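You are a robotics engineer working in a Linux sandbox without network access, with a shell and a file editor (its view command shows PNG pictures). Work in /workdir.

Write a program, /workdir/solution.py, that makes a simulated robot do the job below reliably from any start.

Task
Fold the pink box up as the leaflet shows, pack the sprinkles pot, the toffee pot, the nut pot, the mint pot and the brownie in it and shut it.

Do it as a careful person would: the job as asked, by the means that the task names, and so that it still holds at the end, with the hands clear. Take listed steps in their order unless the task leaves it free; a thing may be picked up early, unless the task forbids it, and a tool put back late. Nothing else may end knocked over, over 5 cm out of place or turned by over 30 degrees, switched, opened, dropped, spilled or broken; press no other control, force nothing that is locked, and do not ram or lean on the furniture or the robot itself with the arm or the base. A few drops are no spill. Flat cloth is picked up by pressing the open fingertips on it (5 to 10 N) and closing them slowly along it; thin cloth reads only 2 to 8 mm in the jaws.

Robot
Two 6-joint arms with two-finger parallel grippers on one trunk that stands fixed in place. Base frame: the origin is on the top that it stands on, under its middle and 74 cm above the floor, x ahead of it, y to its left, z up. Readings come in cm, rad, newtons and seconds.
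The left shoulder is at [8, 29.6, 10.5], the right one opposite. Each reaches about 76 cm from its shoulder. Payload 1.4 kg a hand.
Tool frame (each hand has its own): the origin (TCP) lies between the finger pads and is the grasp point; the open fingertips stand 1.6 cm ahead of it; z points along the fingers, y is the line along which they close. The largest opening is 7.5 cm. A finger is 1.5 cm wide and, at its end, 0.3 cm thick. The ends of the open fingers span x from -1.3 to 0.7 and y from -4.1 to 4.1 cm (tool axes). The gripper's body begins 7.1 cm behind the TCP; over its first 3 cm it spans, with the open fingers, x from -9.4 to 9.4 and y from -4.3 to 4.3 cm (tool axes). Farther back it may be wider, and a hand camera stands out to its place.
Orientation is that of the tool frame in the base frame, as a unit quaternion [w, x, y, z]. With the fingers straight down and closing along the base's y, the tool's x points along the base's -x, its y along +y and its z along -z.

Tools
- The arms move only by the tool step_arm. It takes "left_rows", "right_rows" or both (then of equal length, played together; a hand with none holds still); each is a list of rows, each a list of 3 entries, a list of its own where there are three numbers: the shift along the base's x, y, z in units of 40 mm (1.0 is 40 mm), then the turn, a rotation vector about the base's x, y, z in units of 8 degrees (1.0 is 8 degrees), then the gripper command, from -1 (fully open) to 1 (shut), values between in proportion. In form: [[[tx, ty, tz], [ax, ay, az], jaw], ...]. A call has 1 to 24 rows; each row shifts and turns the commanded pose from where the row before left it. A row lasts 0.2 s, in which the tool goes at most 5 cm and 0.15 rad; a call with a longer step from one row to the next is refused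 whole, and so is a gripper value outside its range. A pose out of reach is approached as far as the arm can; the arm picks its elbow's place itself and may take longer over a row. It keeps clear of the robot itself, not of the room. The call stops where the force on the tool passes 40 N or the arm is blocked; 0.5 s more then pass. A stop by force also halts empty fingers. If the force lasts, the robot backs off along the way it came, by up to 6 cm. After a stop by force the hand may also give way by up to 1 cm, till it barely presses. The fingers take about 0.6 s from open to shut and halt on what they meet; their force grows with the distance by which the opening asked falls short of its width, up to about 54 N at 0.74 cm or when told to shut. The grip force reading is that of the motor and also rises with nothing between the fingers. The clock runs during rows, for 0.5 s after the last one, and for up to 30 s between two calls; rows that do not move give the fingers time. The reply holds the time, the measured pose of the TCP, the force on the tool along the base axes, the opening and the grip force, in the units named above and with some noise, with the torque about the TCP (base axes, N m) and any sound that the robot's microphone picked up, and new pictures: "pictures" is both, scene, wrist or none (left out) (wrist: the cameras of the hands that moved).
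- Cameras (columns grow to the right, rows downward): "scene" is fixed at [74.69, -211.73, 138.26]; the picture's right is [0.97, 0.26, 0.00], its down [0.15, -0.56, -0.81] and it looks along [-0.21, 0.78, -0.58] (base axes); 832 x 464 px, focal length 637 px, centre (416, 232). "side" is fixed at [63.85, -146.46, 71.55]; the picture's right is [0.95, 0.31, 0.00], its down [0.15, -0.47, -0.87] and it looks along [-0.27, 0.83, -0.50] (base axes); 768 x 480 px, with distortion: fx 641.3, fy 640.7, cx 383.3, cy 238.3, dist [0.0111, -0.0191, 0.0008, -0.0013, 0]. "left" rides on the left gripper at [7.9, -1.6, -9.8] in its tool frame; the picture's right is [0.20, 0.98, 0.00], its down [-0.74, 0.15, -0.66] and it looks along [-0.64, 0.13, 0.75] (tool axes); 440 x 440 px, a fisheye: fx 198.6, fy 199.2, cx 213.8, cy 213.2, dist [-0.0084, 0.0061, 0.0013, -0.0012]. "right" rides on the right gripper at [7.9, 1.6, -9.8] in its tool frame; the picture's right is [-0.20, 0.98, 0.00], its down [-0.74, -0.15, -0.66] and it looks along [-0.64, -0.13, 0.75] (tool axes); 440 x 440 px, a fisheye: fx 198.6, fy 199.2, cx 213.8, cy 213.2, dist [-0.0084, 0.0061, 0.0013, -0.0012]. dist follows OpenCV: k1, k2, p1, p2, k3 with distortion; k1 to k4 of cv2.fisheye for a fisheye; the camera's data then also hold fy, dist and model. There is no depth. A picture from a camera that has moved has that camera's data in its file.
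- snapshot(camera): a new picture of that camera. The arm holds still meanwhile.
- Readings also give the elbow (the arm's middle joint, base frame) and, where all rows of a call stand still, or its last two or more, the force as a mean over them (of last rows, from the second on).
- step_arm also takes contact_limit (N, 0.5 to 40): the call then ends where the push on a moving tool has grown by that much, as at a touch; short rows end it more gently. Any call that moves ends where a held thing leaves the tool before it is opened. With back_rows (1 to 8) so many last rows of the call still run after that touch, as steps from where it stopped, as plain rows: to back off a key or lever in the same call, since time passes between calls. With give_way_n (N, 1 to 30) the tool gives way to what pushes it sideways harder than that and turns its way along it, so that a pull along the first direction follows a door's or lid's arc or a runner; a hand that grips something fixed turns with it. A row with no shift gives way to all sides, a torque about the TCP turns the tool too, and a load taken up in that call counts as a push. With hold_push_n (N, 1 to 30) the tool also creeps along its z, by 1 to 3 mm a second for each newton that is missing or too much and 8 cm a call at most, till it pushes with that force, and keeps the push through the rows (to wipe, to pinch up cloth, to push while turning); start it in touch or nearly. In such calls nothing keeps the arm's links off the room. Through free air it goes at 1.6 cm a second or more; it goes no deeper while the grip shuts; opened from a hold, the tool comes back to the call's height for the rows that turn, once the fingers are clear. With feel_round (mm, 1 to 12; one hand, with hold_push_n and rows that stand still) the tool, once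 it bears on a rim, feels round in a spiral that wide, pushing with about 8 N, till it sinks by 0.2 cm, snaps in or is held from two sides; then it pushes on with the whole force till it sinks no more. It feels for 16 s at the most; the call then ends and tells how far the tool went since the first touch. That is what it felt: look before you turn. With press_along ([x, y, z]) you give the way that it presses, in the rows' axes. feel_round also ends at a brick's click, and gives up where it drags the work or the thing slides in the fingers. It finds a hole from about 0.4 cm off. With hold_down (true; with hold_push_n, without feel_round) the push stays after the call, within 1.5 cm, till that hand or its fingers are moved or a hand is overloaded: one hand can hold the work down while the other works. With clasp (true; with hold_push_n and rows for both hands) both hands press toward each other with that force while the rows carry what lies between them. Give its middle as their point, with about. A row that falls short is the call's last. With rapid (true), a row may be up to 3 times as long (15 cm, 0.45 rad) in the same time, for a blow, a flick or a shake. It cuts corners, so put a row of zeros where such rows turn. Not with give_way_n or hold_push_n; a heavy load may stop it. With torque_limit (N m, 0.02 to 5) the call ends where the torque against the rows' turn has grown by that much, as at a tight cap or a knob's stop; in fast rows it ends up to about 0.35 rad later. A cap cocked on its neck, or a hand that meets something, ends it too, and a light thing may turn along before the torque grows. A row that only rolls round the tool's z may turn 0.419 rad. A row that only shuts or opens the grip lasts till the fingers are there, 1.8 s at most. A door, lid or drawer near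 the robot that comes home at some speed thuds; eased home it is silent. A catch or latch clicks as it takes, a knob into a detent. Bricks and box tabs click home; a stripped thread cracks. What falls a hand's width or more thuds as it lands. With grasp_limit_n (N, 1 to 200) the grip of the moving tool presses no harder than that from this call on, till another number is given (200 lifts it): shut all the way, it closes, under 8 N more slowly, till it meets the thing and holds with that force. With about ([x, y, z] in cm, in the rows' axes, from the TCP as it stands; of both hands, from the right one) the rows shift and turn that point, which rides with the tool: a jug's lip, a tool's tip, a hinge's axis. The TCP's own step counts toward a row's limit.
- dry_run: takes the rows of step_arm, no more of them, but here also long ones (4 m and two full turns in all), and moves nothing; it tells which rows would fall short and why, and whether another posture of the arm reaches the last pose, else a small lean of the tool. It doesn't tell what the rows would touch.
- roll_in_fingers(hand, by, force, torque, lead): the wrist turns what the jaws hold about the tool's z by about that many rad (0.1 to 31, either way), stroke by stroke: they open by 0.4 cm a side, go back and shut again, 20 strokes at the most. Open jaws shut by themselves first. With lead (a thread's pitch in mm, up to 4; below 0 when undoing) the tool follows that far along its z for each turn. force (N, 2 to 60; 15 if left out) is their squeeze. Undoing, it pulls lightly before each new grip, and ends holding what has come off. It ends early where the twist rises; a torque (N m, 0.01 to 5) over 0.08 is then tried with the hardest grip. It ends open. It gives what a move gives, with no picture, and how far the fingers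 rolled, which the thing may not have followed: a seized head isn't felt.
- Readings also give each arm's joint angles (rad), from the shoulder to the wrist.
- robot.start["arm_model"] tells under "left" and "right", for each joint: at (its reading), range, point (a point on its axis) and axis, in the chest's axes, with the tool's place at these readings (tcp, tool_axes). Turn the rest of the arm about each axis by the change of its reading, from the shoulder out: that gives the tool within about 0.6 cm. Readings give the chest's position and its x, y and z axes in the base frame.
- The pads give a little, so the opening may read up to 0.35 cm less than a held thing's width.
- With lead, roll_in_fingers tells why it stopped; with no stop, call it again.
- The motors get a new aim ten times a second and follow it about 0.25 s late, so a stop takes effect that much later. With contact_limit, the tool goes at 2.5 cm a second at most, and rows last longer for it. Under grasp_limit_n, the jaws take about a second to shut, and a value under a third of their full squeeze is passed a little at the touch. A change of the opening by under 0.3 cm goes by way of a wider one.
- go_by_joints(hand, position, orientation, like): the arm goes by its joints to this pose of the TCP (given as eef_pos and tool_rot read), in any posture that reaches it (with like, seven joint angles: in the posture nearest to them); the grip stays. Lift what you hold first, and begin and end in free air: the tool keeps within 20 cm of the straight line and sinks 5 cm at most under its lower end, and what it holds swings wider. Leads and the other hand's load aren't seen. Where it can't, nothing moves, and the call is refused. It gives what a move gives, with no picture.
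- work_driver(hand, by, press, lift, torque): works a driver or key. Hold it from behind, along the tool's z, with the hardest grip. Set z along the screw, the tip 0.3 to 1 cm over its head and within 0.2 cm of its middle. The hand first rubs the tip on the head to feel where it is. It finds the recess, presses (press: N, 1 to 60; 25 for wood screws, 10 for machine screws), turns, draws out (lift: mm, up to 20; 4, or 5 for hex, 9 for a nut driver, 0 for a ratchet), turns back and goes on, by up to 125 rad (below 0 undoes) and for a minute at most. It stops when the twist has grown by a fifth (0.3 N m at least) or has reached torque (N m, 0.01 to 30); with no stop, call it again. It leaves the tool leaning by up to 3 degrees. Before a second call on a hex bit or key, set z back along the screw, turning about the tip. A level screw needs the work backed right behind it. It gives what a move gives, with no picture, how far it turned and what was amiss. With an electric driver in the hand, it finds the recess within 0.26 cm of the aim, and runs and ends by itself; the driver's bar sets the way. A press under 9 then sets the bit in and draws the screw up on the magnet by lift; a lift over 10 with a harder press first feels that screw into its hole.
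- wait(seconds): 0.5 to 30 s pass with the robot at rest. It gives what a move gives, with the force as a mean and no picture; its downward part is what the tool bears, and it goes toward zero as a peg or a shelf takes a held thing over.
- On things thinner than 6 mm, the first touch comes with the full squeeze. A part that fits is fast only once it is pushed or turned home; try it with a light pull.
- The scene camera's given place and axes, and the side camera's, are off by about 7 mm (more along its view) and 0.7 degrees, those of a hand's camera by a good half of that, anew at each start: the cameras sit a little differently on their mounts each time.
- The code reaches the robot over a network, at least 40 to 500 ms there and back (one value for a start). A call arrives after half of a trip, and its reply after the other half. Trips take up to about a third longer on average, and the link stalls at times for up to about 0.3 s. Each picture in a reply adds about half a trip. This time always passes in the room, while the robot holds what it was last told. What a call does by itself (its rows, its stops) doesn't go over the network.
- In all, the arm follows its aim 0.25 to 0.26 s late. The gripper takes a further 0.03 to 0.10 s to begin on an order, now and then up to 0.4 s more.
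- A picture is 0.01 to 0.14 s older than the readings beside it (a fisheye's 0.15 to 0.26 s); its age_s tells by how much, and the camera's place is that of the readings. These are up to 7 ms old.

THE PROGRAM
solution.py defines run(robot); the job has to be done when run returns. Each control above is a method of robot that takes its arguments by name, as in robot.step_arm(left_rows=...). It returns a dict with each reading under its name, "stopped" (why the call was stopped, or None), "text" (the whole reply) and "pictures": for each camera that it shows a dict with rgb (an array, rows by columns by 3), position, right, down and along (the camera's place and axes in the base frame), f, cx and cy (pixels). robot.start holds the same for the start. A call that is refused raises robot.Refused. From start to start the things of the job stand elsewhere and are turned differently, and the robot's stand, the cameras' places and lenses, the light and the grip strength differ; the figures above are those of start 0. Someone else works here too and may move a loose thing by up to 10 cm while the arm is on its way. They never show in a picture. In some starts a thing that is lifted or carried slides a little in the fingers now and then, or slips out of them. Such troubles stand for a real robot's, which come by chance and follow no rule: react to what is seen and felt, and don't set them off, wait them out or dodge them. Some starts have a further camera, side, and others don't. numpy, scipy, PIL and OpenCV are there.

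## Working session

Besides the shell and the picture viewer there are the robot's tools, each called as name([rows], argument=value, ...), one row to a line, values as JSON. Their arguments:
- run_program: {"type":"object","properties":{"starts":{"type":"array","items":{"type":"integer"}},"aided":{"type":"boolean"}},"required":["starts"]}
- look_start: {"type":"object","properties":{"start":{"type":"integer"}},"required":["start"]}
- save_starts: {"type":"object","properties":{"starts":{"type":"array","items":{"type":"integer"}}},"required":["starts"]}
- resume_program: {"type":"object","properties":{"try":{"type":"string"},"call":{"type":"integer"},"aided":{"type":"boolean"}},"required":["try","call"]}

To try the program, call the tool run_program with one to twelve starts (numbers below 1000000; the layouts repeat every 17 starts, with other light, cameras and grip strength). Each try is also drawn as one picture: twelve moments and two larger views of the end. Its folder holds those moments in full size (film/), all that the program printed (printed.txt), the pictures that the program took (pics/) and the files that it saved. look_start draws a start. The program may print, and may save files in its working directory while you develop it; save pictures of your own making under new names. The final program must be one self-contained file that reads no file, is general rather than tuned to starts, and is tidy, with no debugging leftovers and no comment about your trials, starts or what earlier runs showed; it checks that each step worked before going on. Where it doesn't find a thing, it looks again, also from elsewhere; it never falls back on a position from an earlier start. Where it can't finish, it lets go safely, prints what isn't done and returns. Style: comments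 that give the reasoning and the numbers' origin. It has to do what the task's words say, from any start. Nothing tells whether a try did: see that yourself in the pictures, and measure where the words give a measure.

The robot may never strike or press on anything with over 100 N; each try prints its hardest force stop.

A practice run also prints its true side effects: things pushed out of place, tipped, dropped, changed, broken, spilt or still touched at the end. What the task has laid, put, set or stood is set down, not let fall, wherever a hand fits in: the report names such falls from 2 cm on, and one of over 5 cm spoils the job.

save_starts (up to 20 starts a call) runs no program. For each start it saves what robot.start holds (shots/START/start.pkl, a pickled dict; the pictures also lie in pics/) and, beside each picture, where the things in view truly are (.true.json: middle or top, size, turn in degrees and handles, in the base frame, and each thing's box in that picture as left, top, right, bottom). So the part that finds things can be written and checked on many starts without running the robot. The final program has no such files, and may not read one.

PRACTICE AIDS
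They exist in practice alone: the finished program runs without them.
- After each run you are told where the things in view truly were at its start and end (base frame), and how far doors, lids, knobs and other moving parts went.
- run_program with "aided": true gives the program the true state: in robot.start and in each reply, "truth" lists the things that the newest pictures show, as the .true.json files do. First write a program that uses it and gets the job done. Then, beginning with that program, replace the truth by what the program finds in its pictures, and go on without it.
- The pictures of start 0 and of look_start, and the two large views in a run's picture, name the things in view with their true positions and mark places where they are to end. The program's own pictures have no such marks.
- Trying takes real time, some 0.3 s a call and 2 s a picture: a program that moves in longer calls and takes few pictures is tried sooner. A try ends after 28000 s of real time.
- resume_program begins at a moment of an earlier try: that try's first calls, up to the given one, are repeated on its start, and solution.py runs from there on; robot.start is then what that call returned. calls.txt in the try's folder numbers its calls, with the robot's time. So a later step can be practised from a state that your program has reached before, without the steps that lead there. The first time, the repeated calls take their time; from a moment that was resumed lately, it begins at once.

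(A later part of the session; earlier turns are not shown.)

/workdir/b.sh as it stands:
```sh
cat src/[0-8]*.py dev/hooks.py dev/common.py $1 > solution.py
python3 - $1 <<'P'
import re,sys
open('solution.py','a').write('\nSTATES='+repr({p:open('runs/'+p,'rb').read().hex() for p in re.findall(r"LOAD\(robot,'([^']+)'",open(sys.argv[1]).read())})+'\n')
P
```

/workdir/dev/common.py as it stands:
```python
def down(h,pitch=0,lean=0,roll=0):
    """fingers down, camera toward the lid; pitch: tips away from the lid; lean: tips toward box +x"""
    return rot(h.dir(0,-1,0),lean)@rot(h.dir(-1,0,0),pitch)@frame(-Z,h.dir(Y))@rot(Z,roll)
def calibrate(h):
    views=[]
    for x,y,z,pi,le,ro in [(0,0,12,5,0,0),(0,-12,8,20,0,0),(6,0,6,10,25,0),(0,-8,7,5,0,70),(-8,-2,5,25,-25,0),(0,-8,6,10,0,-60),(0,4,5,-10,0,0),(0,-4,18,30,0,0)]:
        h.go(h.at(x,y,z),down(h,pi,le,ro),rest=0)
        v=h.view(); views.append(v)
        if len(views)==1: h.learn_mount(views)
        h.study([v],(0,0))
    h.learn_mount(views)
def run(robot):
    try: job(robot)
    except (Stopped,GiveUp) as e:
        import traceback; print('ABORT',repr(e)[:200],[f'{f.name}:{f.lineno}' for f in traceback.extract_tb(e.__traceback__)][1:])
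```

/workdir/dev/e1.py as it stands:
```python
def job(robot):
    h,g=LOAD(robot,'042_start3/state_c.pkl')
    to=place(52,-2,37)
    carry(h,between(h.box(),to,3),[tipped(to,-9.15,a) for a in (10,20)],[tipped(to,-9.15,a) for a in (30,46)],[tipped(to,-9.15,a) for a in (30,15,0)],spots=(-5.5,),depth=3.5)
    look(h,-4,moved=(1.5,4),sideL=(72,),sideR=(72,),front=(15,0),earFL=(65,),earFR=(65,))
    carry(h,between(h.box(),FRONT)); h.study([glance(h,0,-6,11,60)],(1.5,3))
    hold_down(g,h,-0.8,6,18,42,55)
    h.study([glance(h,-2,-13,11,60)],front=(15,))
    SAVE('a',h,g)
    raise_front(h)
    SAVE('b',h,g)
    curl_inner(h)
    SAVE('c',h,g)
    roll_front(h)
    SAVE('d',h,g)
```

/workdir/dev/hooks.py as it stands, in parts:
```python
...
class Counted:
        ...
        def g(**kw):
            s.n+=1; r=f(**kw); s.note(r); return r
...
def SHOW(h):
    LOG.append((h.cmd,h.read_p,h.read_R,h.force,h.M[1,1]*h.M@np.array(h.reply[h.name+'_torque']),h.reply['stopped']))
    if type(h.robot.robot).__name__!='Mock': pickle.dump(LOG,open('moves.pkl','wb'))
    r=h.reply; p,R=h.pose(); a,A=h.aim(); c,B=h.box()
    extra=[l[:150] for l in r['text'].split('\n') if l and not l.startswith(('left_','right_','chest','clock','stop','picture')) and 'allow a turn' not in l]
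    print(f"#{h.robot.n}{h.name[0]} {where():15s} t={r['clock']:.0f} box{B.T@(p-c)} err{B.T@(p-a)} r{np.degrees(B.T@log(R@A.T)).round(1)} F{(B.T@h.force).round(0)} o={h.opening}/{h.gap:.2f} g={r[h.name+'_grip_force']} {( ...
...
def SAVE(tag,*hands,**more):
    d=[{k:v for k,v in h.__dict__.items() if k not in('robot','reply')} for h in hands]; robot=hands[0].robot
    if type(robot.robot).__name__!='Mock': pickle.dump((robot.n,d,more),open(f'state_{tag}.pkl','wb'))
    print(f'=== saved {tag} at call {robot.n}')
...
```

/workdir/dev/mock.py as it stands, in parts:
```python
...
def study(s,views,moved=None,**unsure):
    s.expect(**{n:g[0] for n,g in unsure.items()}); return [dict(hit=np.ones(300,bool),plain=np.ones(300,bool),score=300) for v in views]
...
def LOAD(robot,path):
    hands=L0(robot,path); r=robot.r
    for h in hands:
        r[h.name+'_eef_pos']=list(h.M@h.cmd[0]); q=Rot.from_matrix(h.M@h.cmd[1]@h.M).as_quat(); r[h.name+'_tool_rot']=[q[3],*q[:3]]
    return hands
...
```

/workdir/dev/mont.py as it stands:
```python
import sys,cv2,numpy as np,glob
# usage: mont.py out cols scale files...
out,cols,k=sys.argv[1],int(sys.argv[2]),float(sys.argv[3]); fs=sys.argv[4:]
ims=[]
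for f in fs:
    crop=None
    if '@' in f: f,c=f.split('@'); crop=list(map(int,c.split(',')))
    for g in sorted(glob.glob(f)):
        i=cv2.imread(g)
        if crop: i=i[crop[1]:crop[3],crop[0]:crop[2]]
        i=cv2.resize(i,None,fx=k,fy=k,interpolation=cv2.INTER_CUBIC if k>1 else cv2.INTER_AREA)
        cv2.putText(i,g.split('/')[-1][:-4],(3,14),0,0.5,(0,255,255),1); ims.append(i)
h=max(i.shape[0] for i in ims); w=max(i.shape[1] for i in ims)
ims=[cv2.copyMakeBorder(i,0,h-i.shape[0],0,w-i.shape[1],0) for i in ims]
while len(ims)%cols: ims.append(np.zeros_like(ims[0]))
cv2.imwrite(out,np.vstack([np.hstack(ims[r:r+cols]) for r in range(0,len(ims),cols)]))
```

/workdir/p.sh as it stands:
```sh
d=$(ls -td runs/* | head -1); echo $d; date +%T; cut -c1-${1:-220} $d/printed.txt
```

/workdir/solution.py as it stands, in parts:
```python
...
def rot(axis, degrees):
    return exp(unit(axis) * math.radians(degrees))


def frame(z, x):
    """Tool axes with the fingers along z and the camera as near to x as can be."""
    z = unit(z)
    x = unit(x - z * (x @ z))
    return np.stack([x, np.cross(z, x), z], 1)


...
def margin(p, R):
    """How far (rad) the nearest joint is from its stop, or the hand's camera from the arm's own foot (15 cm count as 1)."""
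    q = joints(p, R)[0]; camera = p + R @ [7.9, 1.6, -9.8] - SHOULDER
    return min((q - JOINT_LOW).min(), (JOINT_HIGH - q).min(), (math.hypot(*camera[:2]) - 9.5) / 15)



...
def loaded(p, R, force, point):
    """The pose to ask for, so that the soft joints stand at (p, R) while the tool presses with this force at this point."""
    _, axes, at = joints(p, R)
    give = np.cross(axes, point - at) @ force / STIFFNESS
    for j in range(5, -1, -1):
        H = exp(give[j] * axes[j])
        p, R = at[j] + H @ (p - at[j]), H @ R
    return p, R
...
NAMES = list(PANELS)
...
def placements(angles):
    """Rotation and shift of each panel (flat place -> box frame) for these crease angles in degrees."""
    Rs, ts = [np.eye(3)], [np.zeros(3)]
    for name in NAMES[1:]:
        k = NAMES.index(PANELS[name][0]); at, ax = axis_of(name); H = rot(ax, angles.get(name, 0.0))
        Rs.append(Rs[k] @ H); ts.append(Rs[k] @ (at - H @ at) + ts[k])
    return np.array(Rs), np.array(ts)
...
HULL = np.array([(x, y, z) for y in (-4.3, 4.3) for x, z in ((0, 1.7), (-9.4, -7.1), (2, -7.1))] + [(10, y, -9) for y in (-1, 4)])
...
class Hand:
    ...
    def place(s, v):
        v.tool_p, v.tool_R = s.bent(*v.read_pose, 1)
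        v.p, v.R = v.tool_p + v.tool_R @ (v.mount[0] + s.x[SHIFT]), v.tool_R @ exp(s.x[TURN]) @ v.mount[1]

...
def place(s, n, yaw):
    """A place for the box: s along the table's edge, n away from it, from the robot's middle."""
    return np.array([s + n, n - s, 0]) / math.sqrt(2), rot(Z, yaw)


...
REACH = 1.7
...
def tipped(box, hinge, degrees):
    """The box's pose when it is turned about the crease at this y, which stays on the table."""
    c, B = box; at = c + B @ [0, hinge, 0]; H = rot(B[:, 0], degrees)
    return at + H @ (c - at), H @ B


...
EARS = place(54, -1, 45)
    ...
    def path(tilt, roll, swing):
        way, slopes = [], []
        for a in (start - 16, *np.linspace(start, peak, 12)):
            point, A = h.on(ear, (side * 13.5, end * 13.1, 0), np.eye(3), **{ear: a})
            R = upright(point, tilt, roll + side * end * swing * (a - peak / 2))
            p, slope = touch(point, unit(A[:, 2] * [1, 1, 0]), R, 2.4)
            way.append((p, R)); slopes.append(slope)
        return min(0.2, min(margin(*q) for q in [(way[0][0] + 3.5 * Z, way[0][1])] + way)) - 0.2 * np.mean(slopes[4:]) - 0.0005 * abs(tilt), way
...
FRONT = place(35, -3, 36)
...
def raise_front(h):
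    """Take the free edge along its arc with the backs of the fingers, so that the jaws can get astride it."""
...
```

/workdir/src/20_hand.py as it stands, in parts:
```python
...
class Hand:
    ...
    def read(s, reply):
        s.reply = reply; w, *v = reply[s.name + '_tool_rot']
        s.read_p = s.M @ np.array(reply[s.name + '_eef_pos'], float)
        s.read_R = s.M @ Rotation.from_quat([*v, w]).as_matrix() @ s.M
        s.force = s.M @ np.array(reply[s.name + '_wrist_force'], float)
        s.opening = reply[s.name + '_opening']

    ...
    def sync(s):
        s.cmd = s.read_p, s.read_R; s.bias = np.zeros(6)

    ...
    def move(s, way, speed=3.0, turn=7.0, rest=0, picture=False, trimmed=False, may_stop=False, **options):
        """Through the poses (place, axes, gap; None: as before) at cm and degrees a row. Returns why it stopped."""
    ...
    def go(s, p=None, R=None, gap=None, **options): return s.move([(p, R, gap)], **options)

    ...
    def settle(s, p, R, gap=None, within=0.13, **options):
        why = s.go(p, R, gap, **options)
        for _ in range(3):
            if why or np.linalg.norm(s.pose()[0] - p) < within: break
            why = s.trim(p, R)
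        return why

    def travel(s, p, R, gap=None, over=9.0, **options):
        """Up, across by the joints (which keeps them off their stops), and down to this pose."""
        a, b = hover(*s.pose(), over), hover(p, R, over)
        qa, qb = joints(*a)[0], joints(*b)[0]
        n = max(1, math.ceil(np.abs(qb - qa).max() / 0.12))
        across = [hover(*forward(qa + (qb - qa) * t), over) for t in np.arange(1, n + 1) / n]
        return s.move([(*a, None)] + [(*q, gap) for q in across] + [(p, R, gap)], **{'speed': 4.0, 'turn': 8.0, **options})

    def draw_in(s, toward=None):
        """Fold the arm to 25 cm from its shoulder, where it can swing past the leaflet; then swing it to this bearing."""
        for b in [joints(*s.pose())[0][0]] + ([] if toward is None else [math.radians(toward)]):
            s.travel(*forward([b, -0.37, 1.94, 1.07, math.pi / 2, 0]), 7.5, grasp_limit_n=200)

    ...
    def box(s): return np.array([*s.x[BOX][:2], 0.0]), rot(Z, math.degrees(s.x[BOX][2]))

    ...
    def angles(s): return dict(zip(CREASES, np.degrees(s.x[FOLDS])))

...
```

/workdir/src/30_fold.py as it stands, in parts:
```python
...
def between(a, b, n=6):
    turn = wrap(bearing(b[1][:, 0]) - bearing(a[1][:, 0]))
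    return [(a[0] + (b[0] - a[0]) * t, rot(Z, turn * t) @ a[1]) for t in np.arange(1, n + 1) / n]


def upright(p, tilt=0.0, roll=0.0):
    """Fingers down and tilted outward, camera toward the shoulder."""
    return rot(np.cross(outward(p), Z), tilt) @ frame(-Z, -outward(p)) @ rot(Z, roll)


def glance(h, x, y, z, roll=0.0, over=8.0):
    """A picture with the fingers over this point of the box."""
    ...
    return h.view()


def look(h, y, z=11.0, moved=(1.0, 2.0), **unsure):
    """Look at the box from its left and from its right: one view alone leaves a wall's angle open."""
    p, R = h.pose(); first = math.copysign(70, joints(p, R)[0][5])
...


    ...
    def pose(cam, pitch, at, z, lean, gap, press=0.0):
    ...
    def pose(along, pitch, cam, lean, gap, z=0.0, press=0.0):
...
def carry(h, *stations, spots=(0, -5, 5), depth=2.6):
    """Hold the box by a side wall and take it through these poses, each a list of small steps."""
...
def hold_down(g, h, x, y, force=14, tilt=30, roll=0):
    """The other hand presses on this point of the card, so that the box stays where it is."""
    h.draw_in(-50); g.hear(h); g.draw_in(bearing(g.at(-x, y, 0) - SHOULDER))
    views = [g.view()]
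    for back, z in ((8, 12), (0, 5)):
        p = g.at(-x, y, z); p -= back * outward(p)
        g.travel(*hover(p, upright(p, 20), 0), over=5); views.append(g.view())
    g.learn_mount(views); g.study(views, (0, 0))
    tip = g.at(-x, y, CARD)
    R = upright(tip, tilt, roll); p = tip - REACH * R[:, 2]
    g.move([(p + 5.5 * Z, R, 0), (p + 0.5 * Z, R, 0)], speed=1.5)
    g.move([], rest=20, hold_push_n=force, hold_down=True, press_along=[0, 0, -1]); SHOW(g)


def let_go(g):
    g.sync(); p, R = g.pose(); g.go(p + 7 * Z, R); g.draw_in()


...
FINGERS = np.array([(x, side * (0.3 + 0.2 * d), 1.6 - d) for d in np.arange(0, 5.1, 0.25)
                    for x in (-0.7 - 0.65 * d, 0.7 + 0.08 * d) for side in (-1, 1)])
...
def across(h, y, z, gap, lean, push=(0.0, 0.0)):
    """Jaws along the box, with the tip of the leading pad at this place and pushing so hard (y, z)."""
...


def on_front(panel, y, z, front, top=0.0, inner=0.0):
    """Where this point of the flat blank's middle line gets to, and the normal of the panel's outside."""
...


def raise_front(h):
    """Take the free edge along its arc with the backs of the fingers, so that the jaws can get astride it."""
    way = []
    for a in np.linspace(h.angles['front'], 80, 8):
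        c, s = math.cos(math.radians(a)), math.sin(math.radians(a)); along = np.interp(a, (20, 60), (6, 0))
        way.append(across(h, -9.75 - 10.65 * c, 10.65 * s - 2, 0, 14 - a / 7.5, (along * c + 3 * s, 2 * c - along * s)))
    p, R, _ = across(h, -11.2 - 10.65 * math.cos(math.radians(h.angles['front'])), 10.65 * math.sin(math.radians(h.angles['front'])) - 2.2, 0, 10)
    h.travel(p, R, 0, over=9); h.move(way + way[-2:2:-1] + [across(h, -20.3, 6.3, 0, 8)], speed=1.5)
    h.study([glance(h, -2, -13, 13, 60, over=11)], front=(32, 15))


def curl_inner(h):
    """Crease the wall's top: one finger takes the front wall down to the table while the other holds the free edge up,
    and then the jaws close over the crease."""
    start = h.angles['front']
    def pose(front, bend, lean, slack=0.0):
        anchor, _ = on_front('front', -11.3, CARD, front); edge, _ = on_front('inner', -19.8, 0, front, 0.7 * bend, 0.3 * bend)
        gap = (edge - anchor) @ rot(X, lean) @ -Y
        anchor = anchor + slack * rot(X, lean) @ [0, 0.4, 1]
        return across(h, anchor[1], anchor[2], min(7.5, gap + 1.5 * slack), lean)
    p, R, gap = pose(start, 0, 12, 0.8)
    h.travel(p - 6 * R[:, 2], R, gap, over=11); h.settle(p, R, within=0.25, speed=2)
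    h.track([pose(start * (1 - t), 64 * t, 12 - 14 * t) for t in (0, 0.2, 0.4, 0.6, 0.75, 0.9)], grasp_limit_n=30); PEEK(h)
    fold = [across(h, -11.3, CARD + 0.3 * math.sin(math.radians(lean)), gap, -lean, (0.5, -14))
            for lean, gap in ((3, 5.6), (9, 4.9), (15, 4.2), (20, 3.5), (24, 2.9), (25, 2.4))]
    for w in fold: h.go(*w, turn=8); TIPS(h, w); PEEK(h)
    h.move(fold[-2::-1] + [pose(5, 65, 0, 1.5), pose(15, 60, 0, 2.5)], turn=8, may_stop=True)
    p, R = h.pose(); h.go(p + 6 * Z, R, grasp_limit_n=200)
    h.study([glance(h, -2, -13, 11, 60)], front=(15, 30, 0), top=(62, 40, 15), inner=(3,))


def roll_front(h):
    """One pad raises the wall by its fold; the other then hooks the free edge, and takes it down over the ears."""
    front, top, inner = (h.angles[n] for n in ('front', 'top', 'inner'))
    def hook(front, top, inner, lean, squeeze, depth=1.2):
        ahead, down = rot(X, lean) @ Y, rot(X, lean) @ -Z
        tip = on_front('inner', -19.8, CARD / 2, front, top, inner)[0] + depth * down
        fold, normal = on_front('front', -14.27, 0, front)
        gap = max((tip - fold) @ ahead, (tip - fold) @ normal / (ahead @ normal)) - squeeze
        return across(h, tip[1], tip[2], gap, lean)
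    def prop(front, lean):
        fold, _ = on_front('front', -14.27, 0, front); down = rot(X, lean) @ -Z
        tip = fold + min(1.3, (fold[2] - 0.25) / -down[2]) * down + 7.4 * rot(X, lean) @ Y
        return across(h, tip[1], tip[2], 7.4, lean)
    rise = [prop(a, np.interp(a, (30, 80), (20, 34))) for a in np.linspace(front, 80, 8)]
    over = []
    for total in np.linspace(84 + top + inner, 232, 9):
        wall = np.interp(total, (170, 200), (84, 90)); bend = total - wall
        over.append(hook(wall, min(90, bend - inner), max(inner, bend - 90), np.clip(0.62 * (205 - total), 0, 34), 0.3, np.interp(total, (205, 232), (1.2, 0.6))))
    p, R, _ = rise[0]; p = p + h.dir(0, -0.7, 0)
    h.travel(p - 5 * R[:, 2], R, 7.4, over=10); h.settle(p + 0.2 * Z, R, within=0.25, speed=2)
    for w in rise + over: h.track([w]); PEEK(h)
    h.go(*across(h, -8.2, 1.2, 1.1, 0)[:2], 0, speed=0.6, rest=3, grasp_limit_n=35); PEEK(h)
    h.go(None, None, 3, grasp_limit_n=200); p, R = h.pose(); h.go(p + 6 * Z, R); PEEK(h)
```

```bash
cd /workdir && sh p.sh 190 | grep -v "^#[0-9]*[rl] \(carry\|hold_down\|job\)" | sed 's/earBL=.. earBR=.. //; s/tilt0 //' | cut -c1-170
```

```text
runs/044_start3
22:10:50
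#175    fit r 83/108+186/274 105/157+170/266 box[ 36.8 -37.7] 32.7 sideL=67~0.6 sideR=72~0.6 front=17~0.5 earFL=63~0.8 earFR=61~1.2 | T: BOX[35.9,-38.5,0.3] 32 tilt1 earF
#183    fit r 48/63+131/240 box[ 23.6 -27.9] 38.1  | T: BOX[22.8,-28.5,0.2] 38 earFL=62 earFR=61 front=17 sideL=76 sideR=72
#192    fit l 189/257+251/362 104/109+191/280 68/73+141/204 box[22.8 28. ] 141.8  | T: BOX[22.9,-28.5,0.2] 38 earFL=62 earFR=61 front=17 sideL=76 sideR=72
#196    fit r 86/87+93/171 box[ 24.3 -29.1] 37.7 front=6~0.5 | T: BOX[23.4,-29.7,0.2] 37 earFL=62 earFR=60 front=5 sideL=75
=== saved a at call 196
#197r raise_front:816 t=423 box[ -1.71 -21.06   1.7 ] err[-0.61  1.04  1.14] r[ 1.9  1.5 -0.6] F[-0. -1. 21.] o=0.03/0.00 g=43.4  
#199r raise_front:816 t=430 box[ -1.05 -20.52   8.19] err[0.06 0.02 0.18] r[-0.1 -0.7 -0.5] F[-1.  3. -1.] o=0.03/0.00 g=44.0  
#200r raise_front:817 t=435 box[ -2.11 -12.84  13.18] err[-0.12  0.18  0.18] r[ 0.6 -0.1  1. ] F[ 1. -2.  0.] o=7.49/7.50 g=0.1  
#201    fit r 74/95+89/208 box[ 24.7 -28.9] 37.9 front=14~0.8 | T: BOX[23.8,-29.4,0.2] 37 earFL=62 front=7 sideL=75 sideR=89 top=34
=== saved b at call 201
#202r curl_inner:830  t=441 box[ -2.87 -16.16   8.62] err[-0.32  0.13  0.36] r[-0.1  0.6 -0.5] F[0. 1. 1.] o=7.49/7.50 g=0.1  
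#203r curl_inner:830  t=443 box[ -1.56 -14.99   2.95] err[-0.45  0.09  0.38] r[0.2 0.5 0.5] F[-0. -0.  1.] o=7.49/7.50 g=0.0  
#204r curl_inner:830  t=444 box[ -1.16 -15.21   2.59] err[-0.51 -0.04  0.4 ] r[-0.2  0.7  0.5] F[-2. -1.  5.] o=7.49/7.50 g=0.0  
#205r curl_inner:831  t=444 box[ -1.2  -15.17   2.37] err[-0.61  0.03  1.05] r[-0.8  1.1  0.3] F[-2.  1. 25.] o=7.48/7.50 g=0.1  
      tips [ -0.8 -18.5   0. ] [ -0.8 -11.2   1.5] off [-0.1  0.   0.7] [-0.1  0.   0.6]
#206r curl_inner:831  t=446 box[ -1.29 -14.89   1.92] err[-0.8   0.35  1.14] r[0.3 1.5 0. ] F[-2.  1. 27.] o=7.47/7.50 g=0.0  
      tips [ -0.9 -18.3  -0.4] [ -0.9 -10.9   1. ] off [-0.2  0.4  0. ] [-0.2  0.3  0.2]
ABORT Stopped('the card does not give') ['job:983', 'curl_inner:831', 'track:465']
```

```bash
cd /workdir && ls runs/044_start3/film runs/044_start3/*.jpg; sh p.sh 170 | sed -n 18,34p; python3 dev/mont.py /tmp/m.png 2 1 'runs/044_start3/fit183.jpg' 'runs/044_start3/fit196.jpg'
```

```text
runs/044_start3/fit175.jpg
runs/044_start3/fit183.jpg
runs/044_start3/fit192.jpg
runs/044_start3/fit196.jpg
runs/044_start3/fit201.jpg

runs/044_start3/film:
00_130s.png
01_146s.png
02_167s.png
03_191s.png
04_213s.png
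05_238s.png
06_253s.png
07_290s.png
08_328s.png
09_364s.png
10_404s.png
11_446s.png
#179r carry:733       t=384 box[ 3.91 16.99  4.4 ] err[ 0.04 -0.38  0.21] r[-0.7  0.5  1.8] F[ 5. -3.  4.] o=0.2/0.00 g=57.1  
#180r carry:735       t=385 box[10.05 -0.17  4.28] err[ 0.02 -0.17  0.09] r[-0.4  0.1  0.5] F[ 0. -0. -0.] o=3.05/3.00 g=0.1  
#181r carry:736       t=386 box[11.76  1.81  8.52] err[ 0.3  -0.18 -0.05] r[-0.4 -0.9  0.9] F[-1.  0. -0.] o=3.05/3.00 g=0.0  
#182r job:977         t=389 box[-0.28 -6.   11.09] err[-0.29  0.02  0.09] r[-0.3  0.8 -0.6] F[ 2. -1.  2.] o=7.47/7.50 g=0.0  
#183    fit r 48/63+131/240 box[ 23.6 -27.9] 38.1  | T: BOX[22.8,-28.5,0.2] 38 tilt0 earBL=74 earBR=73 earFL=62 earFR=61 front=17 sideL=76 sideR=72
#184r hold_down:742   t=393 box[ -0.52 -10.27  17.87] err[-0.33  0.18 -0.09] r[ 0.5  0.5 -0.8] F[ 0. -1. -1.] o=7.47/7.50 g=0.0  
#185r hold_down:742   t=395 box[-14.58 -15.29  17.97] err[-0.27  0.19  0.01] r[ 0.5  0.4 -0.5] F[ 0.  1. -2.] o=7.47/7.50 g=0.1  
#186l hold_down:742   t=396 box[-11.25  33.78  17.01] err[ 0.19 -0.32 -0.93] r[-0.5 -0.4 -0.9] F[ 0.  0. -2.] o=7.5/7.50 g=0.0  
#187l hold_down:742   t=397 box[-11.5   33.61  17.01] err[ 0.28 -0.34 -0.92] r[-0.6 -0.4 -0.6] F[ 0.  2. -1.] o=7.5/7.50 g=0.0  
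#189l hold_down:746   t=401 box[-2.18 13.02 11.25] err[ 0.32 -0.31 -0.73] r[-0.7 -0.7 -0.1] F[-2.  4. -2.] o=7.5/7.50 g=0.0  
#191l hold_down:746   t=404 box[0.78 6.43 3.57] err[-0.01  0.39 -1.4 ] r[ 1.5  0.3 -0.2] F[ 3. -5.  0.] o=7.5/7.50 g=0.2  
#192    fit l 189/257+251/362 104/109+191/280 68/73+141/204 box[22.8 28. ] 141.8  | T: BOX[22.9,-28.5,0.2] 38 tilt0 earBL=74 earBR=73 earFL=62 earFR=61 front=17 sideL=76 
#193l hold_down:750   t=409 box[0.7  6.94 1.65] err[ 0.39 -0.13 -0.37] r[-0.3 -0.4  0.1] F[0. 0. 4.] o=0.0/0.00 g=44.1  
#194l hold_down:751   t=414 box[2.96 4.52 0.81] err[ 2.65 -2.54 -1.21] r[-8.5 -7.3  1.4] F[ 1.  4. 18.] o=0.0/0.00 g=43.8  
#195r job:979         t=417 box[ -2.06 -12.99  11.09] err[-0.07  0.03  0.09] r[-0.2 -0.2  0.7] F[-2.  3. -2.] o=7.47/7.50 g=0.1  
#196    fit r 86/87+93/171 box[ 24.3 -29.1] 37.7 front=6~0.5 | T: BOX[23.4,-29.7,0.2] 37 tilt0 earBL=74 earBR=87 earFL=62 earFR=60 front=5 sideL=75
=== saved a at call 196
```

View /tmp/m.png

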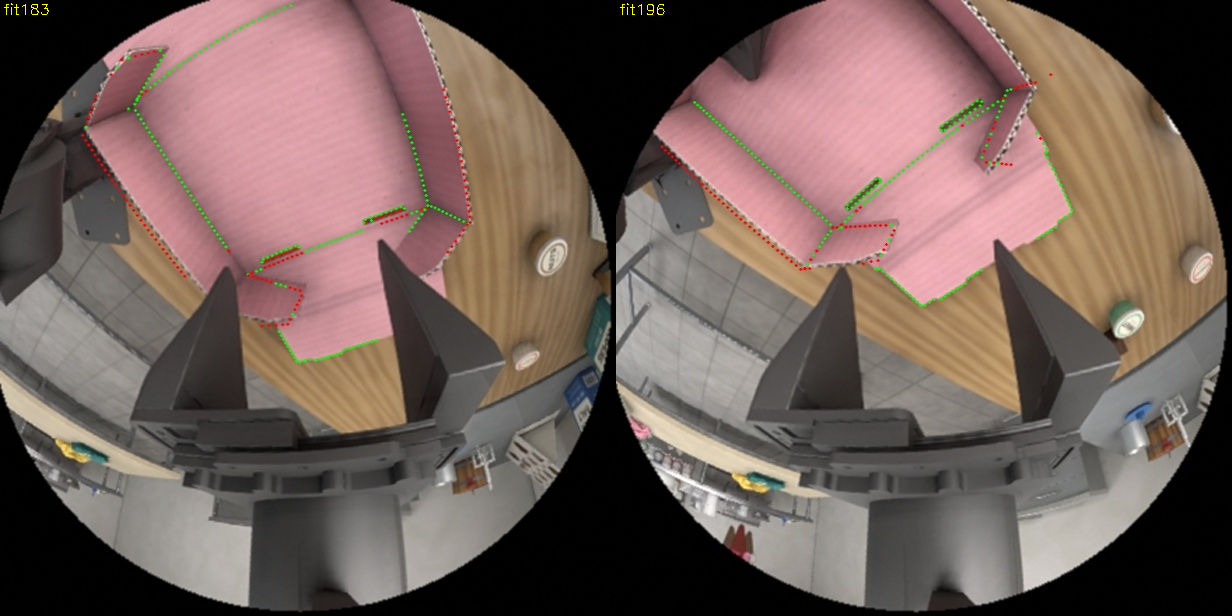

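```bash
cd /workdir
cat > dev/s_tilt.py <<'E'
import sys; sys.path.insert(0,'.')
from solution import *
def on(panel,p,R,box,ang):
    Rs,ts=placements(ang); k=NAMES.index(panel); c,B=box
    return c+B@(Rs[k]@np.array(p,float)+ts[k]),B@Rs[k]@R
def free(box):
    c,B=box; P=c+np.array([(12.6,15,0),(12.6,30,0),(11,-11,0),(8.7,-20,0),(7,36,0),(12.6,22,0)])@B.T
    S,N=.707*(P[:,0]-P[:,1]),.707*(P[:,0]+P[:,1])
    return np.max([17-S,16.5+.085*(S-18)-N],0).min()
ang=dict(sideL=70,sideR=70); res=[]
grips=[]
for side in(-1,1):
  for y in(-5.5,-3,0):
    for pitch in(-40,-30,-20,20,30,40):
      for cam in(1,-1):
        p,R=on('side'+'LR'[side>0],(side*(13.8+REACH-3.5),y,.15),frame(rot(Z,side*pitch)@(-side*X),cam*Y),(np.zeros(3),np.eye(3)),ang)
        grips.append(((side,y,pitch,cam),p,R))
def m(b,p,R,back=0): 
    q,Q=b[0]+b[1]@(p-back*R[:,2]),b[1]@R
    H=HULL[[1,2,4,5,6,7]]
    return min(margin(q,Q),(q[2]+(H@Q[2]).min()-1.5)/10)
for key,p,R in grips:
    m0=min(m(EARS,p,R),m(EARS,p,R,5)); m1=min(m(FRONT,p,R),m(FRONT,p,R,5))
    if m0<0.05: continue
    for s in range(32,57,4):
      for n in range(-10,4,3):
        for yaw in range(12,60,8):
            b=place(s,n,yaw)
            if free(b)<2: continue
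            mm=min([m(tipped(b,-9.15,a),p,R) for a in(0,30,64)]+[m(b,p,R,5)])
            res.append((round(float(min(mm,m0)),2),key,s,n,yaw,round(float(m0),2),round(float(m1),2)))
res.sort(reverse=True)
for r in res[:14]: print(r)
print()
for r in [r for r in res if r[-1]>0.04][:12]: print(r)
E
python3 dev/s_tilt.py
```

```text
(0.09, (1, -5.5, 40, 1), 32, -7, 36, 0.09, 0.09)
(0.09, (1, -5.5, 40, 1), 32, -7, 28, 0.09, 0.09)
(0.09, (1, -5.5, 40, 1), 32, -7, 20, 0.09, 0.09)
(0.09, (1, -5.5, 40, 1), 32, -10, 52, 0.09, 0.09)
(0.09, (1, -5.5, 40, 1), 32, -10, 44, 0.09, 0.09)
(0.09, (1, -5.5, 40, 1), 32, -10, 36, 0.09, 0.09)
(0.09, (1, -5.5, 40, 1), 32, -10, 28, 0.09, 0.09)
(0.09, (1, -5.5, 40, 1), 32, -10, 20, 0.09, 0.09)
(0.09, (1, -5.5, 40, 1), 32, -10, 12, 0.09, 0.09)
(0.08, (1, -3, 40, 1), 32, -10, 20, 0.09, 0.09)
(0.08, (1, -5.5, 40, 1), 32, -4, 28, 0.09, 0.09)
(0.08, (1, -5.5, 40, 1), 32, -7, 44, 0.09, 0.09)
(0.07, (1, -3, 40, 1), 32, -10, 28, 0.09, 0.09)
(0.07, (1, -5.5, 40, 1), 36, -10, 20, 0.09, 0.09)

(0.09, (1, -5.5, 40, 1), 32, -7, 36, 0.09, 0.09)
(0.09, (1, -5.5, 40, 1), 32, -7, 28, 0.09, 0.09)
(0.09, (1, -5.5, 40, 1), 32, -7, 20, 0.09, 0.09)
(0.09, (1, -5.5, 40, 1), 32, -10, 52, 0.09, 0.09)
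(0.09, (1, -5.5, 40, 1), 32, -10, 44, 0.09, 0.09)
(0.09, (1, -5.5, 40, 1), 32, -10, 36, 0.09, 0.09)
(0.09, (1, -5.5, 40, 1), 32, -10, 28, 0.09, 0.09)
(0.09, (1, -5.5, 40, 1), 32, -10, 20, 0.09, 0.09)
(0.09, (1, -5.5, 40, 1), 32, -10, 12, 0.09, 0.09)
(0.08, (1, -3, 40, 1), 32, -10, 20, 0.09, 0.09)
(0.08, (1, -5.5, 40, 1), 32, -4, 28, 0.09, 0.09)
(0.08, (1, -5.5, 40, 1), 32, -7, 44, 0.09, 0.09)
```

```bash
cd /workdir && sed -i 's/for pitch in(-40,-30,-20,20,30,40)/for pitch in(-24,24)/; s/(0,30,64)/(0,30,62)/; s/range(32,57,4)/range(28,57,4)/; s/range(-10,4,3)/range(-10,8,3)/' dev/s_tilt.py && python3 dev/s_tilt.py
```

```text
(0.15, (-1, -3, 24, 1), 28, 5, 44, 0.54, -0.33)
(0.14, (-1, -5.5, 24, 1), 28, 5, 44, 0.54, -0.4)
(0.08, (1, -5.5, 24, 1), 28, -10, 12, 0.25, 0.16)
(0.06, (1, -5.5, 24, 1), 28, -10, 20, 0.25, 0.16)
(0.05, (1, -5.5, 24, 1), 28, -7, 20, 0.25, 0.16)
(0.04, (1, -5.5, 24, 1), 28, -4, 20, 0.25, 0.16)
(0.04, (1, -5.5, 24, 1), 28, -10, 28, 0.25, 0.16)
(0.03, (1, -5.5, 24, 1), 28, -10, 36, 0.25, 0.16)
(0.02, (1, -3, 24, 1), 28, -10, 12, 0.26, 0.13)
(0.02, (1, -5.5, 24, 1), 28, -7, 28, 0.25, 0.16)
(0.01, (1, -5.5, 24, 1), 28, -10, 44, 0.25, 0.16)
(-0.0, (1, -3, 24, 1), 28, -7, 20, 0.26, 0.13)
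(0.0, (1, -3, 24, 1), 28, -10, 20, 0.26, 0.13)
(-0.0, (1, -5.5, 24, 1), 28, -4, 28, 0.25, 0.16)

(0.08, (1, -5.5, 24, 1), 28, -10, 12, 0.25, 0.16)
(0.06, (1, -5.5, 24, 1), 28, -10, 20, 0.25, 0.16)
(0.05, (1, -5.5, 24, 1), 28, -7, 20, 0.25, 0.16)
(0.04, (1, -5.5, 24, 1), 28, -4, 20, 0.25, 0.16)
(0.04, (1, -5.5, 24, 1), 28, -10, 28, 0.25, 0.16)
(0.03, (1, -5.5, 24, 1), 28, -10, 36, 0.25, 0.16)
(0.02, (1, -3, 24, 1), 28, -10, 12, 0.26, 0.13)
(0.02, (1, -5.5, 24, 1), 28, -7, 28, 0.25, 0.16)
(0.01, (1, -5.5, 24, 1), 28, -10, 44, 0.25, 0.16)
(-0.0, (1, -3, 24, 1), 28, -7, 20, 0.26, 0.13)
(0.0, (1, -3, 24, 1), 28, -10, 20, 0.26, 0.13)
(-0.0, (1, -5.5, 24, 1), 28, -4, 28, 0.25, 0.16)
```

```bash
cd /workdir && sed -i 's/(0,30,62)/(0,30,55)/; s/range(28,57,4)/range(30,57,3)/' dev/s_tilt.py && python3 dev/s_tilt.py
```

```text
(0.1, (1, -5.5, 24, 1), 30, -10, 12, 0.25, 0.16)
(0.09, (1, -5.5, 24, 1), 30, -10, 20, 0.25, 0.16)
(0.07, (1, -5.5, 24, 1), 30, -7, 20, 0.25, 0.16)
(0.07, (1, -5.5, 24, 1), 30, -10, 28, 0.25, 0.16)
(0.06, (1, -5.5, 24, 1), 30, -10, 36, 0.25, 0.16)
(0.05, (1, -3, 24, 1), 30, -10, 12, 0.26, 0.13)
(0.05, (1, -5.5, 24, 1), 30, -7, 28, 0.25, 0.16)
(0.05, (1, -5.5, 24, 1), 30, -10, 44, 0.25, 0.16)
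(0.04, (1, -5.5, 24, 1), 33, -10, 12, 0.25, 0.16)
(0.04, (1, -5.5, 24, 1), 30, -10, 52, 0.25, 0.16)
(0.03, (1, -3, 24, 1), 30, -10, 20, 0.26, 0.13)
(0.03, (1, -5.5, 24, 1), 33, -10, 20, 0.25, 0.16)
(0.03, (1, -5.5, 24, 1), 30, -7, 36, 0.25, 0.16)
(0.03, (-1, -5.5, 24, 1), 48, -10, 20, 0.54, -0.4)

(0.1, (1, -5.5, 24, 1), 30, -10, 12, 0.25, 0.16)
(0.09, (1, -5.5, 24, 1), 30, -10, 20, 0.25, 0.16)
(0.07, (1, -5.5, 24, 1), 30, -7, 20, 0.25, 0.16)
(0.07, (1, -5.5, 24, 1), 30, -10, 28, 0.25, 0.16)
(0.06, (1, -5.5, 24, 1), 30, -10, 36, 0.25, 0.16)
(0.05, (1, -3, 24, 1), 30, -10, 12, 0.26, 0.13)
(0.05, (1, -5.5, 24, 1), 30, -7, 28, 0.25, 0.16)
(0.05, (1, -5.5, 24, 1), 30, -10, 44, 0.25, 0.16)
(0.04, (1, -5.5, 24, 1), 33, -10, 12, 0.25, 0.16)
(0.04, (1, -5.5, 24, 1), 30, -10, 52, 0.25, 0.16)
(0.03, (1, -3, 24, 1), 30, -10, 20, 0.26, 0.13)
(0.03, (1, -5.5, 24, 1), 33, -10, 20, 0.25, 0.16)
```

```bash
cd /workdir && python3 - <<'E'
s=open('src/30_fold.py').read()
s=s.replace('''    R = upright(tip, tilt, roll); p = tip - REACH * R[:, 2]
    g.move([(p + 5.5 * Z, R, 0), (p + 0.5 * Z, R, 0)], speed=1.5)
    g.move([], rest=20, hold_push_n=force, hold_down=True, press_along=[0, 0, -1]); SHOW(g)
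''','''    R = upright(tip, tilt, roll); p = tip - min(FINGERS[:4] @ R.T, key=lambda q: q[2])
    g.go(p + 5.5 * Z, R, 0); g.settle(p + 1.0 * Z, R, within=0.25, speed=1.5)
    g.go(p, R, speed=0.5, trimmed=True); g.go(*loaded(p, R, -force * Z, tip), speed=0.7, turn=2, rest=2, trimmed=True)
''')
s=s.replace('''    g.sync(); p, R = g.pose(); g.go(p + 7 * Z, R); g.draw_in()''','''    p, R = g.pose(); g.go(p + 0.5 * Z, R, speed=1.0, turn=3); g.go(p + 7 * Z, R); g.draw_in()''')
s=s.replace('''        way.append(across(h, -9.75 - 10.65 * c, 10.65 * s - 2, 0, 14 - a / 7.5, (along * c + 3 * s, 2 * c - along * s)))
    p, R, _ = across(h, -11.2 - 10.65 * math.cos(math.radians(h.angles['front'])), 10.65 * math.sin(math.radians(h.angles['front'])) - 2.2, 0, 10)
''','''        lean = np.interp(a, (10, 80), (22, 4)); depth = min(2.0, 10.65 * s - 0.4)
        y = -9.25 - 10.65 * c - 0.3 + depth * (math.tan(math.radians(lean)) - 0.2) * 0.5
        way.append(across(h, y, 10.65 * s - depth, 0, lean, (along * c + 3 * s, 2 * c - along * s)))
    p, R, _ = across(h, -11.2 - 10.65 * math.cos(math.radians(h.angles['front'])), max(0.3, 10.65 * math.sin(math.radians(h.angles['front'])) - 2.3), 0, 20)
''')
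open('src/30_fold.py','w').write(s)
E
sed -i 's/18,42,55/18,36,52/' dev/e1.py; sh b.sh dev/e1.py && python3 dev/mock.py 3 2>&1 | head -30; grep -n "" runs/044_start3/calls.txt | sed -n 181,184p
```

```text
   !! low -2.22 hold_down:751
mock done
181:181 386.3 s step_arm
182:182 388.8 s step_arm
183:183 389.6 s step_arm
184:184 392.6 s step_arm
```

```bash
cd /workdir && python3 - <<'E'
s=open('src/30_fold.py').read()
i=s.index('def raise_front(h):'); j=s.index('def curl_inner(h):')
s=s[:i]+'''def prop(h, point, lean, depth, more=0.0):
    """Open jaws, the trailing pad under this point of the front wall, with its tip so far beyond it."""
    ahead, down = rot(X, lean) @ Y, rot(X, lean) @ -Z
    tip = point + min(depth, (point[2] - 0.1) / -down[2]) * down + 7.4 * ahead + more * Y
    return across(h, tip[1], tip[2], 7.4, lean)


def raise_front(h):
    """Take the free edge up along its arc, so that the wall stays half raised and the jaws can get astride it."""
    def pose(a, more): return prop(h, on_front('inner', -19.8, 0, a)[0], np.interp(a, (15, 80), (30, 6)), 1.8, more)
    way = [pose(a, 0.6) for a in np.linspace(h.angles['front'], 82, 8)]
    p, R, _ = pose(h.angles['front'], -1.5)
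    h.travel(p + 0.3 * Z, R, 7.4, over=9); h.move(way + way[-2:2:-1] + [pose(36, -1.5)], speed=1.5)
    p, R = h.pose(); h.go(p - 3 * R[:, 2] + 3 * Z, R)
    h.study([glance(h, -2, -13, 13, 60, over=11)], front=(34, 15), top=(0, 25))


'''+s[j:]
s=s.replace('''    start = h.angles['front']
    def pose(front, bend, lean, slack=0.0):''','''    start = min(28, h.angles['front'])
    def pose(front, bend, lean, slack=0.0):''')
i=s.index('    def prop(front, lean):'); j=s.index('    over = []')
s=s[:i]+'''    rise = [prop(h, on_front('front', -14.27, 0, a)[0], np.interp(a, (30, 80), (22, 34)), 1.3) for a in np.linspace(front, 80, 8)]
'''+s[j:]
open('src/30_fold.py','w').write(s)
E
cat > dev/e1.py <<'E'
def job(robot):
    h,g=LOAD(robot,'042_start3/state_c.pkl')
    to=place(52,-2,37)
    carry(h,between(h.box(),to,3),[tipped(to,-9.15,a) for a in (10,20)],[tipped(to,-9.15,a) for a in (30,46)],[tipped(to,-9.15,a) for a in (30,15,0)],spots=(-5.5,),depth=3.5)
    look(h,-4,moved=(1.5,4),sideL=(72,),sideR=(72,),front=(15,0),earFL=(65,),earFR=(65,))
    carry(h,between(h.box(),FRONT)); h.study([glance(h,0,-6,11,60)],(1.5,3),sideL=(72,),sideR=(72,))
    hold_down(g,h,-0.8,6,18,36,52)
    h.study([glance(h,-2,-13,11,60)],front=(15,))
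    SAVE('a',h,g)
    raise_front(h)
    SAVE('b',h,g)
    curl_inner(h)
    SAVE('c',h,g)
    roll_front(h)
    SAVE('d',h,g)
E
sh b.sh dev/e1.py && python3 dev/mock.py 3 2>&1 | head -30
```

```text
   !! low -2.22 hold_down:751
   !! margin -0.12 row 1 of 2 raise_front:822 [-0.52  0.33  1.46  1.65  1.23 -1.19]
   !! margin -0.01 row 0 of 21 raise_front:823 [-0.53  0.23  1.55  1.55  1.22 -1.19]
mock done
```

resume_program(try="042_start3", call=161, aided=true)

```text
start 3: the program ran to its end; ended at 433 s after 44 calls; force stops 0; side effects: kit box is still touched; kit box left side is still touched; picture: runs/045_start3/film.png
truly, at the start (base frame, cm): pink box middle [28.0, -39.6, 0.2], turned 65.0 degrees; sprinkles pot middle [63.9, -45.2, 1.4], turned -133.0 degrees; pink box inside top [27.8, -39.6, 0.3], turned 65.0 degrees; toffee pot middle [25.9, -4.9, 1.4], turned -165.0 degrees; nut pot middle [50.9, -29.2, 1.4], turned 129.0 degrees; mint pot middle [53.1, -51.7, 1.4], turned 152.0 degrees; brownie middle [54.9, -60.0, 1.2], turned -46.0 degrees; pink box left side middle [23.2, -49.8, 0.2], turned to 0.0 degrees (shut 90.0, open 0.0); pink box left back ear middle [12.6, -44.8, 0.2], turned to 0.0 degrees (shut 90.0, open 0.0); black shaft seal middle [28.3, 15.6, 0.7], turned -43.0 degrees; pink box left front ear middle [33.8, -54.8, 0.2], turned to -0.0 degrees (shut 90.0, open 0.0); pink box back wall middle [17.4, -34.6, 0.2], turned to -0.0 degrees (shut 90.0, open 0.0); pink box left lid wing middle [2.6, -39.0, 0.2], turned to 0.0 degrees (shut 90.0, open 0.0); pink box front wall middle [38.6, -44.6, 0.2], turned to -0.0 degrees (shut 90.0, open 0.0); pink box lid middle [7.2, -29.9, 0.2], turned to 0.0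 degrees (shut 90.0, open 0.0); pink box wall top middle [41.2, -45.9, 0.2], turned to -0.0 degrees (shut 90.0, open 0.0)
truly, at the end (base frame, cm): pink box middle [23.1, -28.6, 0.2], turned 38.0 degrees; sprinkles pot middle [63.9, -45.2, 1.4], turned -133.0 degrees; pink box inside top [23.0, -28.4, 0.3], turned 38.0 degrees; toffee pot middle [23.9, -0.9, 1.4], turned 141.0 degrees; nut pot middle [50.9, -29.2, 1.4], turned 129.0 degrees; mint pot middle [54.5, -53.9, 1.4], turned 150.0 degrees; brownie middle [54.9, -60.0, 1.2], turned -46.0 degrees; pink box inner wall middle [33.0, -41.2, 4.8], turned to 1.4 degrees (shut 90.0, open 0.0); pink box back wall middle [15.9, -19.3, 0.2], turned to 0.1 degrees (shut 90.0, open 0.0); pink box wall top middle [31.5, -39.4, 3.2], turned to 1.4 degrees (shut 90.0, open 0.0); pink box left back ear middle [11.9, -25.1, 3.3], turned to 73.9 degrees (shut 90.0, open 0.0); pink box right back ear middle [22.8, -16.5, 3.6], turned to 72.8 degrees (shut 90.0, open 0.0); pink box front wall middle [30.1, -37.5, 1.6], turned to 33.3 degrees (shut 90.0, open 0.0); pink box left front ear middle [24.0, -40.7, 3.3], turned to 63.7 degrees (shut 90.0, open 0.0); pink box left side middle [15.7, -34.3, 2.6], turned to 74.2 degrees (shut 90.0, open 0.0); pink box right side middle [30.7, -22.6, 2.5], turned to 65.3 degrees (shut 90.0, open 0.0)
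truly, parts that move: pink box left side turns from 90 (shut) to 0 (open) degrees: 0 at the start, 0 to 74.4 on the way, 74.2 at the end; pink box left back ear turns from 90 (shut) to 0 (open) degrees: 0 at the start, 0 to 74.1 on the way, 73.9 at the end; pink box left front ear turns from 90 (shut) to 0 (open) degrees: -0 at the start, -0 to 71 on the way, 63.7 at the end; pink box back wall turns from 90 (shut) to 0 (open) degrees: -0 at the start, -14.2 to 8 on the way, 0.1 at the end; pink box left lid wing turns from 90 (shut) to 0 (open) degrees: 0 at the start, 0 to 1.3 on the way, 1.3 at the end; pink box front wall turns from 90 (shut) to 0 (open) degrees: -0 at the start, -0 to 43.7 on the way, 33.3 at the end; pink box lid turns from 90 (shut) to 0 (open) degrees: 0 at the start, -0.1 to 0 on the way, -0.1 at the end; pink box wall top turns from 90 (shut) to 0 (open) degrees: -0 at the start, -0 to 2.8 on the way, 1.4 at the end
 hold_down:742   t=397 box[-11.81  33.7   17.  ] err[ 0.22 -0.32 -0.94] r[-0.6 -0.6 -0.6] F[ 0.  2. -3.] o=7.5/7.50 g=0.0  
#189l hold_down:746   t=401 box[-2.2  12.97 11.3 ] err[ 0.35 -0.33 -0.68] r[-0.7 -0.8 -0.1] F[-3.  4. -2.] o=7.5/7.50 g=0.1  
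#191l hold_down:746   t=404 box[1.29 5.35 4.4 ] err[ 0.5  -0.68 -0.58] r[-1.6 -1.2 -0.2] F[-2.  4.  0.] o=7.5/7.50 g=0.0  
#192    fit l 189/253+289/369 108/109+207/275 73/74+155/224 box[22.9 28.1] 141.5  | T: BOX[23.1,-28.6,0.2] 38 tilt0 earBL=74 earBR=73 earFL=62 earFR=61 front=17 sideL=74 sideR=72
#193l hold_down:750   t=408 box[0.28 6.38 6.04] err[-0.01  0.15 -1.42] r[0.7 1.3 0.6] F[ 2. -4. -0.] o=0.01/0.00 g=39.3  
#194l hold_down:750   t=409 box[0.32 6.37 2.07] err[ 0.04  0.13 -0.88] r[ 0.5  0.4 -0.3] F[1. 1. 2.] o=0.01/0.00 g=38.7  
#195l hold_down:750   t=410 box[0.39 6.07 2.42] err[ 0.14 -0.04 -1.41] r[ 0.2  0.5 -0.6] F[ 1. -1. -2.] o=0.01/0.00 g=38.7  
#196l hold_down:750   t=411 box[0.37 5.92 3.07] err[ 0.23 -0.35 -1.29] r[-0.4  0.  -0.8] F[ 1.  1. -2.] o=0.01/0.00 g=39.2  
#197l hold_down:750   t=412 box[0.42 6.22 3.16] err[ 0.36 -0.37 -1.08] r[-0.4 -0.3 -0.7] F[-1.  1. -1.] o=0.01/0.00 g=39.1  
#198l hold_down:751   t=413 box[0.31 6.52 2.52] err[ 0.25 -0.07 -0.73] r[ 0.2 -0.1 -0.7] F[-0.  1.  1.] o=0.01/0.00 g=38.5  
#199l hold_down:751   t=416 box[0.07 7.05 1.39] err[ 2.02 -2.63  1.77] r[-6.2 -6.  -1.2] F[-1.  2. 18.] o=0.01/0.00 g=38.9  
#200r job:981         t=419 box[ -2.1  -12.99  11.18] err[-0.11  0.03  0.17] r[-0.3 -0.4  0.8] F[-1.  2. -2.] o=7.47/7.50 g=0.1  
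#201    fit r 92/93+110/171 box[ 23.9 -28. ] 38.8 front=19~0.6 | T: BOX[23.1,-28.6,0.2] 38 tilt0 earBL=74 earBR=73 earFL=62 front=17 sideL=74 sideR=72
=== saved a at call 201
   !! margin 0.0 row 20 of 21 raise_front:821 [-0.51  0.58  1.46  1.53  1.19 -1.24]
#202r raise_front:821 t=425 box[ -1.04 -17.75   5.49] err[ 0.07 -0.27  0.07] r[-1.1 -0.8 -0.6] F[-1.  3. -0.] o=7.47/7.40 g=0.1  
#204r raise_front:821 t=432 box[ -1.17 -16.07   7.67] err[-0.07 -0.18  0.05] r[-1.1  0.5 -0.4] F[-1.  4. -0.] o=7.47/7.40 g=0.1  
   !! margin -0.15 row 1 of 2 raise_front:822 [-0.5   0.41  1.34  1.68  1.24 -1.2 ]
#205r raise_front:822 t=433 box[ -1.48 -16.57   9.61] err[0. 0. 0.] r[0. 0. 0.] F[ 0.  2. -1.] o=7.47/7.40 g=0.1  ['right hand out of reach, approached as far as the arm can: row 1 (row 1: joint 4 at its end (1 is at the shoulder); short by 0.8 cm and 0.0 rad)']
ABORT Stopped('out of reach') ['job:983', 'raise_front:822', 'go:451', 'move:448']
```

```bash
cd /workdir && sh p.sh 230 | grep -v "^#[0-9]*[rl] \(carry\|job\)" | sed 's/earBL=.. earBR=.. //; s/tilt0 //; s/BOX.[^ ]* [0-9]* //' | cut -c1-170 | tail -n +10 | head -60
```

```text
#191l hold_down:746   t=404 box[1.29 5.35 4.4 ] err[ 0.5  -0.68 -0.58] r[-1.6 -1.2 -0.2] F[-2.  4.  0.] o=7.5/7.50 g=0.0  
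#192    fit l 189/253+289/369 108/109+207/275 73/74+155/224 box[22.9 28.1] 141.5  | T: earFL=62 earFR=61 front=17 sideL=74 sideR=72
#193l hold_down:750   t=408 box[0.28 6.38 6.04] err[-0.01  0.15 -1.42] r[0.7 1.3 0.6] F[ 2. -4. -0.] o=0.01/0.00 g=39.3  
#194l hold_down:750   t=409 box[0.32 6.37 2.07] err[ 0.04  0.13 -0.88] r[ 0.5  0.4 -0.3] F[1. 1. 2.] o=0.01/0.00 g=38.7  
#195l hold_down:750   t=410 box[0.39 6.07 2.42] err[ 0.14 -0.04 -1.41] r[ 0.2  0.5 -0.6] F[ 1. -1. -2.] o=0.01/0.00 g=38.7  
#196l hold_down:750   t=411 box[0.37 5.92 3.07] err[ 0.23 -0.35 -1.29] r[-0.4  0.  -0.8] F[ 1.  1. -2.] o=0.01/0.00 g=39.2  
#197l hold_down:750   t=412 box[0.42 6.22 3.16] err[ 0.36 -0.37 -1.08] r[-0.4 -0.3 -0.7] F[-1.  1. -1.] o=0.01/0.00 g=39.1  
#198l hold_down:751   t=413 box[0.31 6.52 2.52] err[ 0.25 -0.07 -0.73] r[ 0.2 -0.1 -0.7] F[-0.  1.  1.] o=0.01/0.00 g=38.5  
#199l hold_down:751   t=416 box[0.07 7.05 1.39] err[ 2.02 -2.63  1.77] r[-6.2 -6.  -1.2] F[-1.  2. 18.] o=0.01/0.00 g=38.9  
#201    fit r 92/93+110/171 box[ 23.9 -28. ] 38.8 front=19~0.6 | T: earFL=62 front=17 sideL=74 sideR=72
=== saved a at call 201
   !! margin 0.0 row 20 of 21 raise_front:821 [-0.51  0.58  1.46  1.53  1.19 -1.24]
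#202r raise_front:821 t=425 box[ -1.04 -17.75   5.49] err[ 0.07 -0.27  0.07] r[-1.1 -0.8 -0.6] F[-1.  3. -0.] o=7.47/7.40 g=0.1  
#204r raise_front:821 t=432 box[ -1.17 -16.07   7.67] err[-0.07 -0.18  0.05] r[-1.1  0.5 -0.4] F[-1.  4. -0.] o=7.47/7.40 g=0.1  
   !! margin -0.15 row 1 of 2 raise_front:822 [-0.5   0.41  1.34  1.68  1.24 -1.2 ]
#205r raise_front:822 t=433 box[ -1.48 -16.57   9.61] err[0. 0. 0.] r[0. 0. 0.] F[ 0.  2. -1.] o=7.47/7.40 g=0.1  ['right hand out of reach, approached as far as the arm 
ABORT Stopped('out of reach') ['job:983', 'raise_front:822', 'go:451', 'move:448']
```

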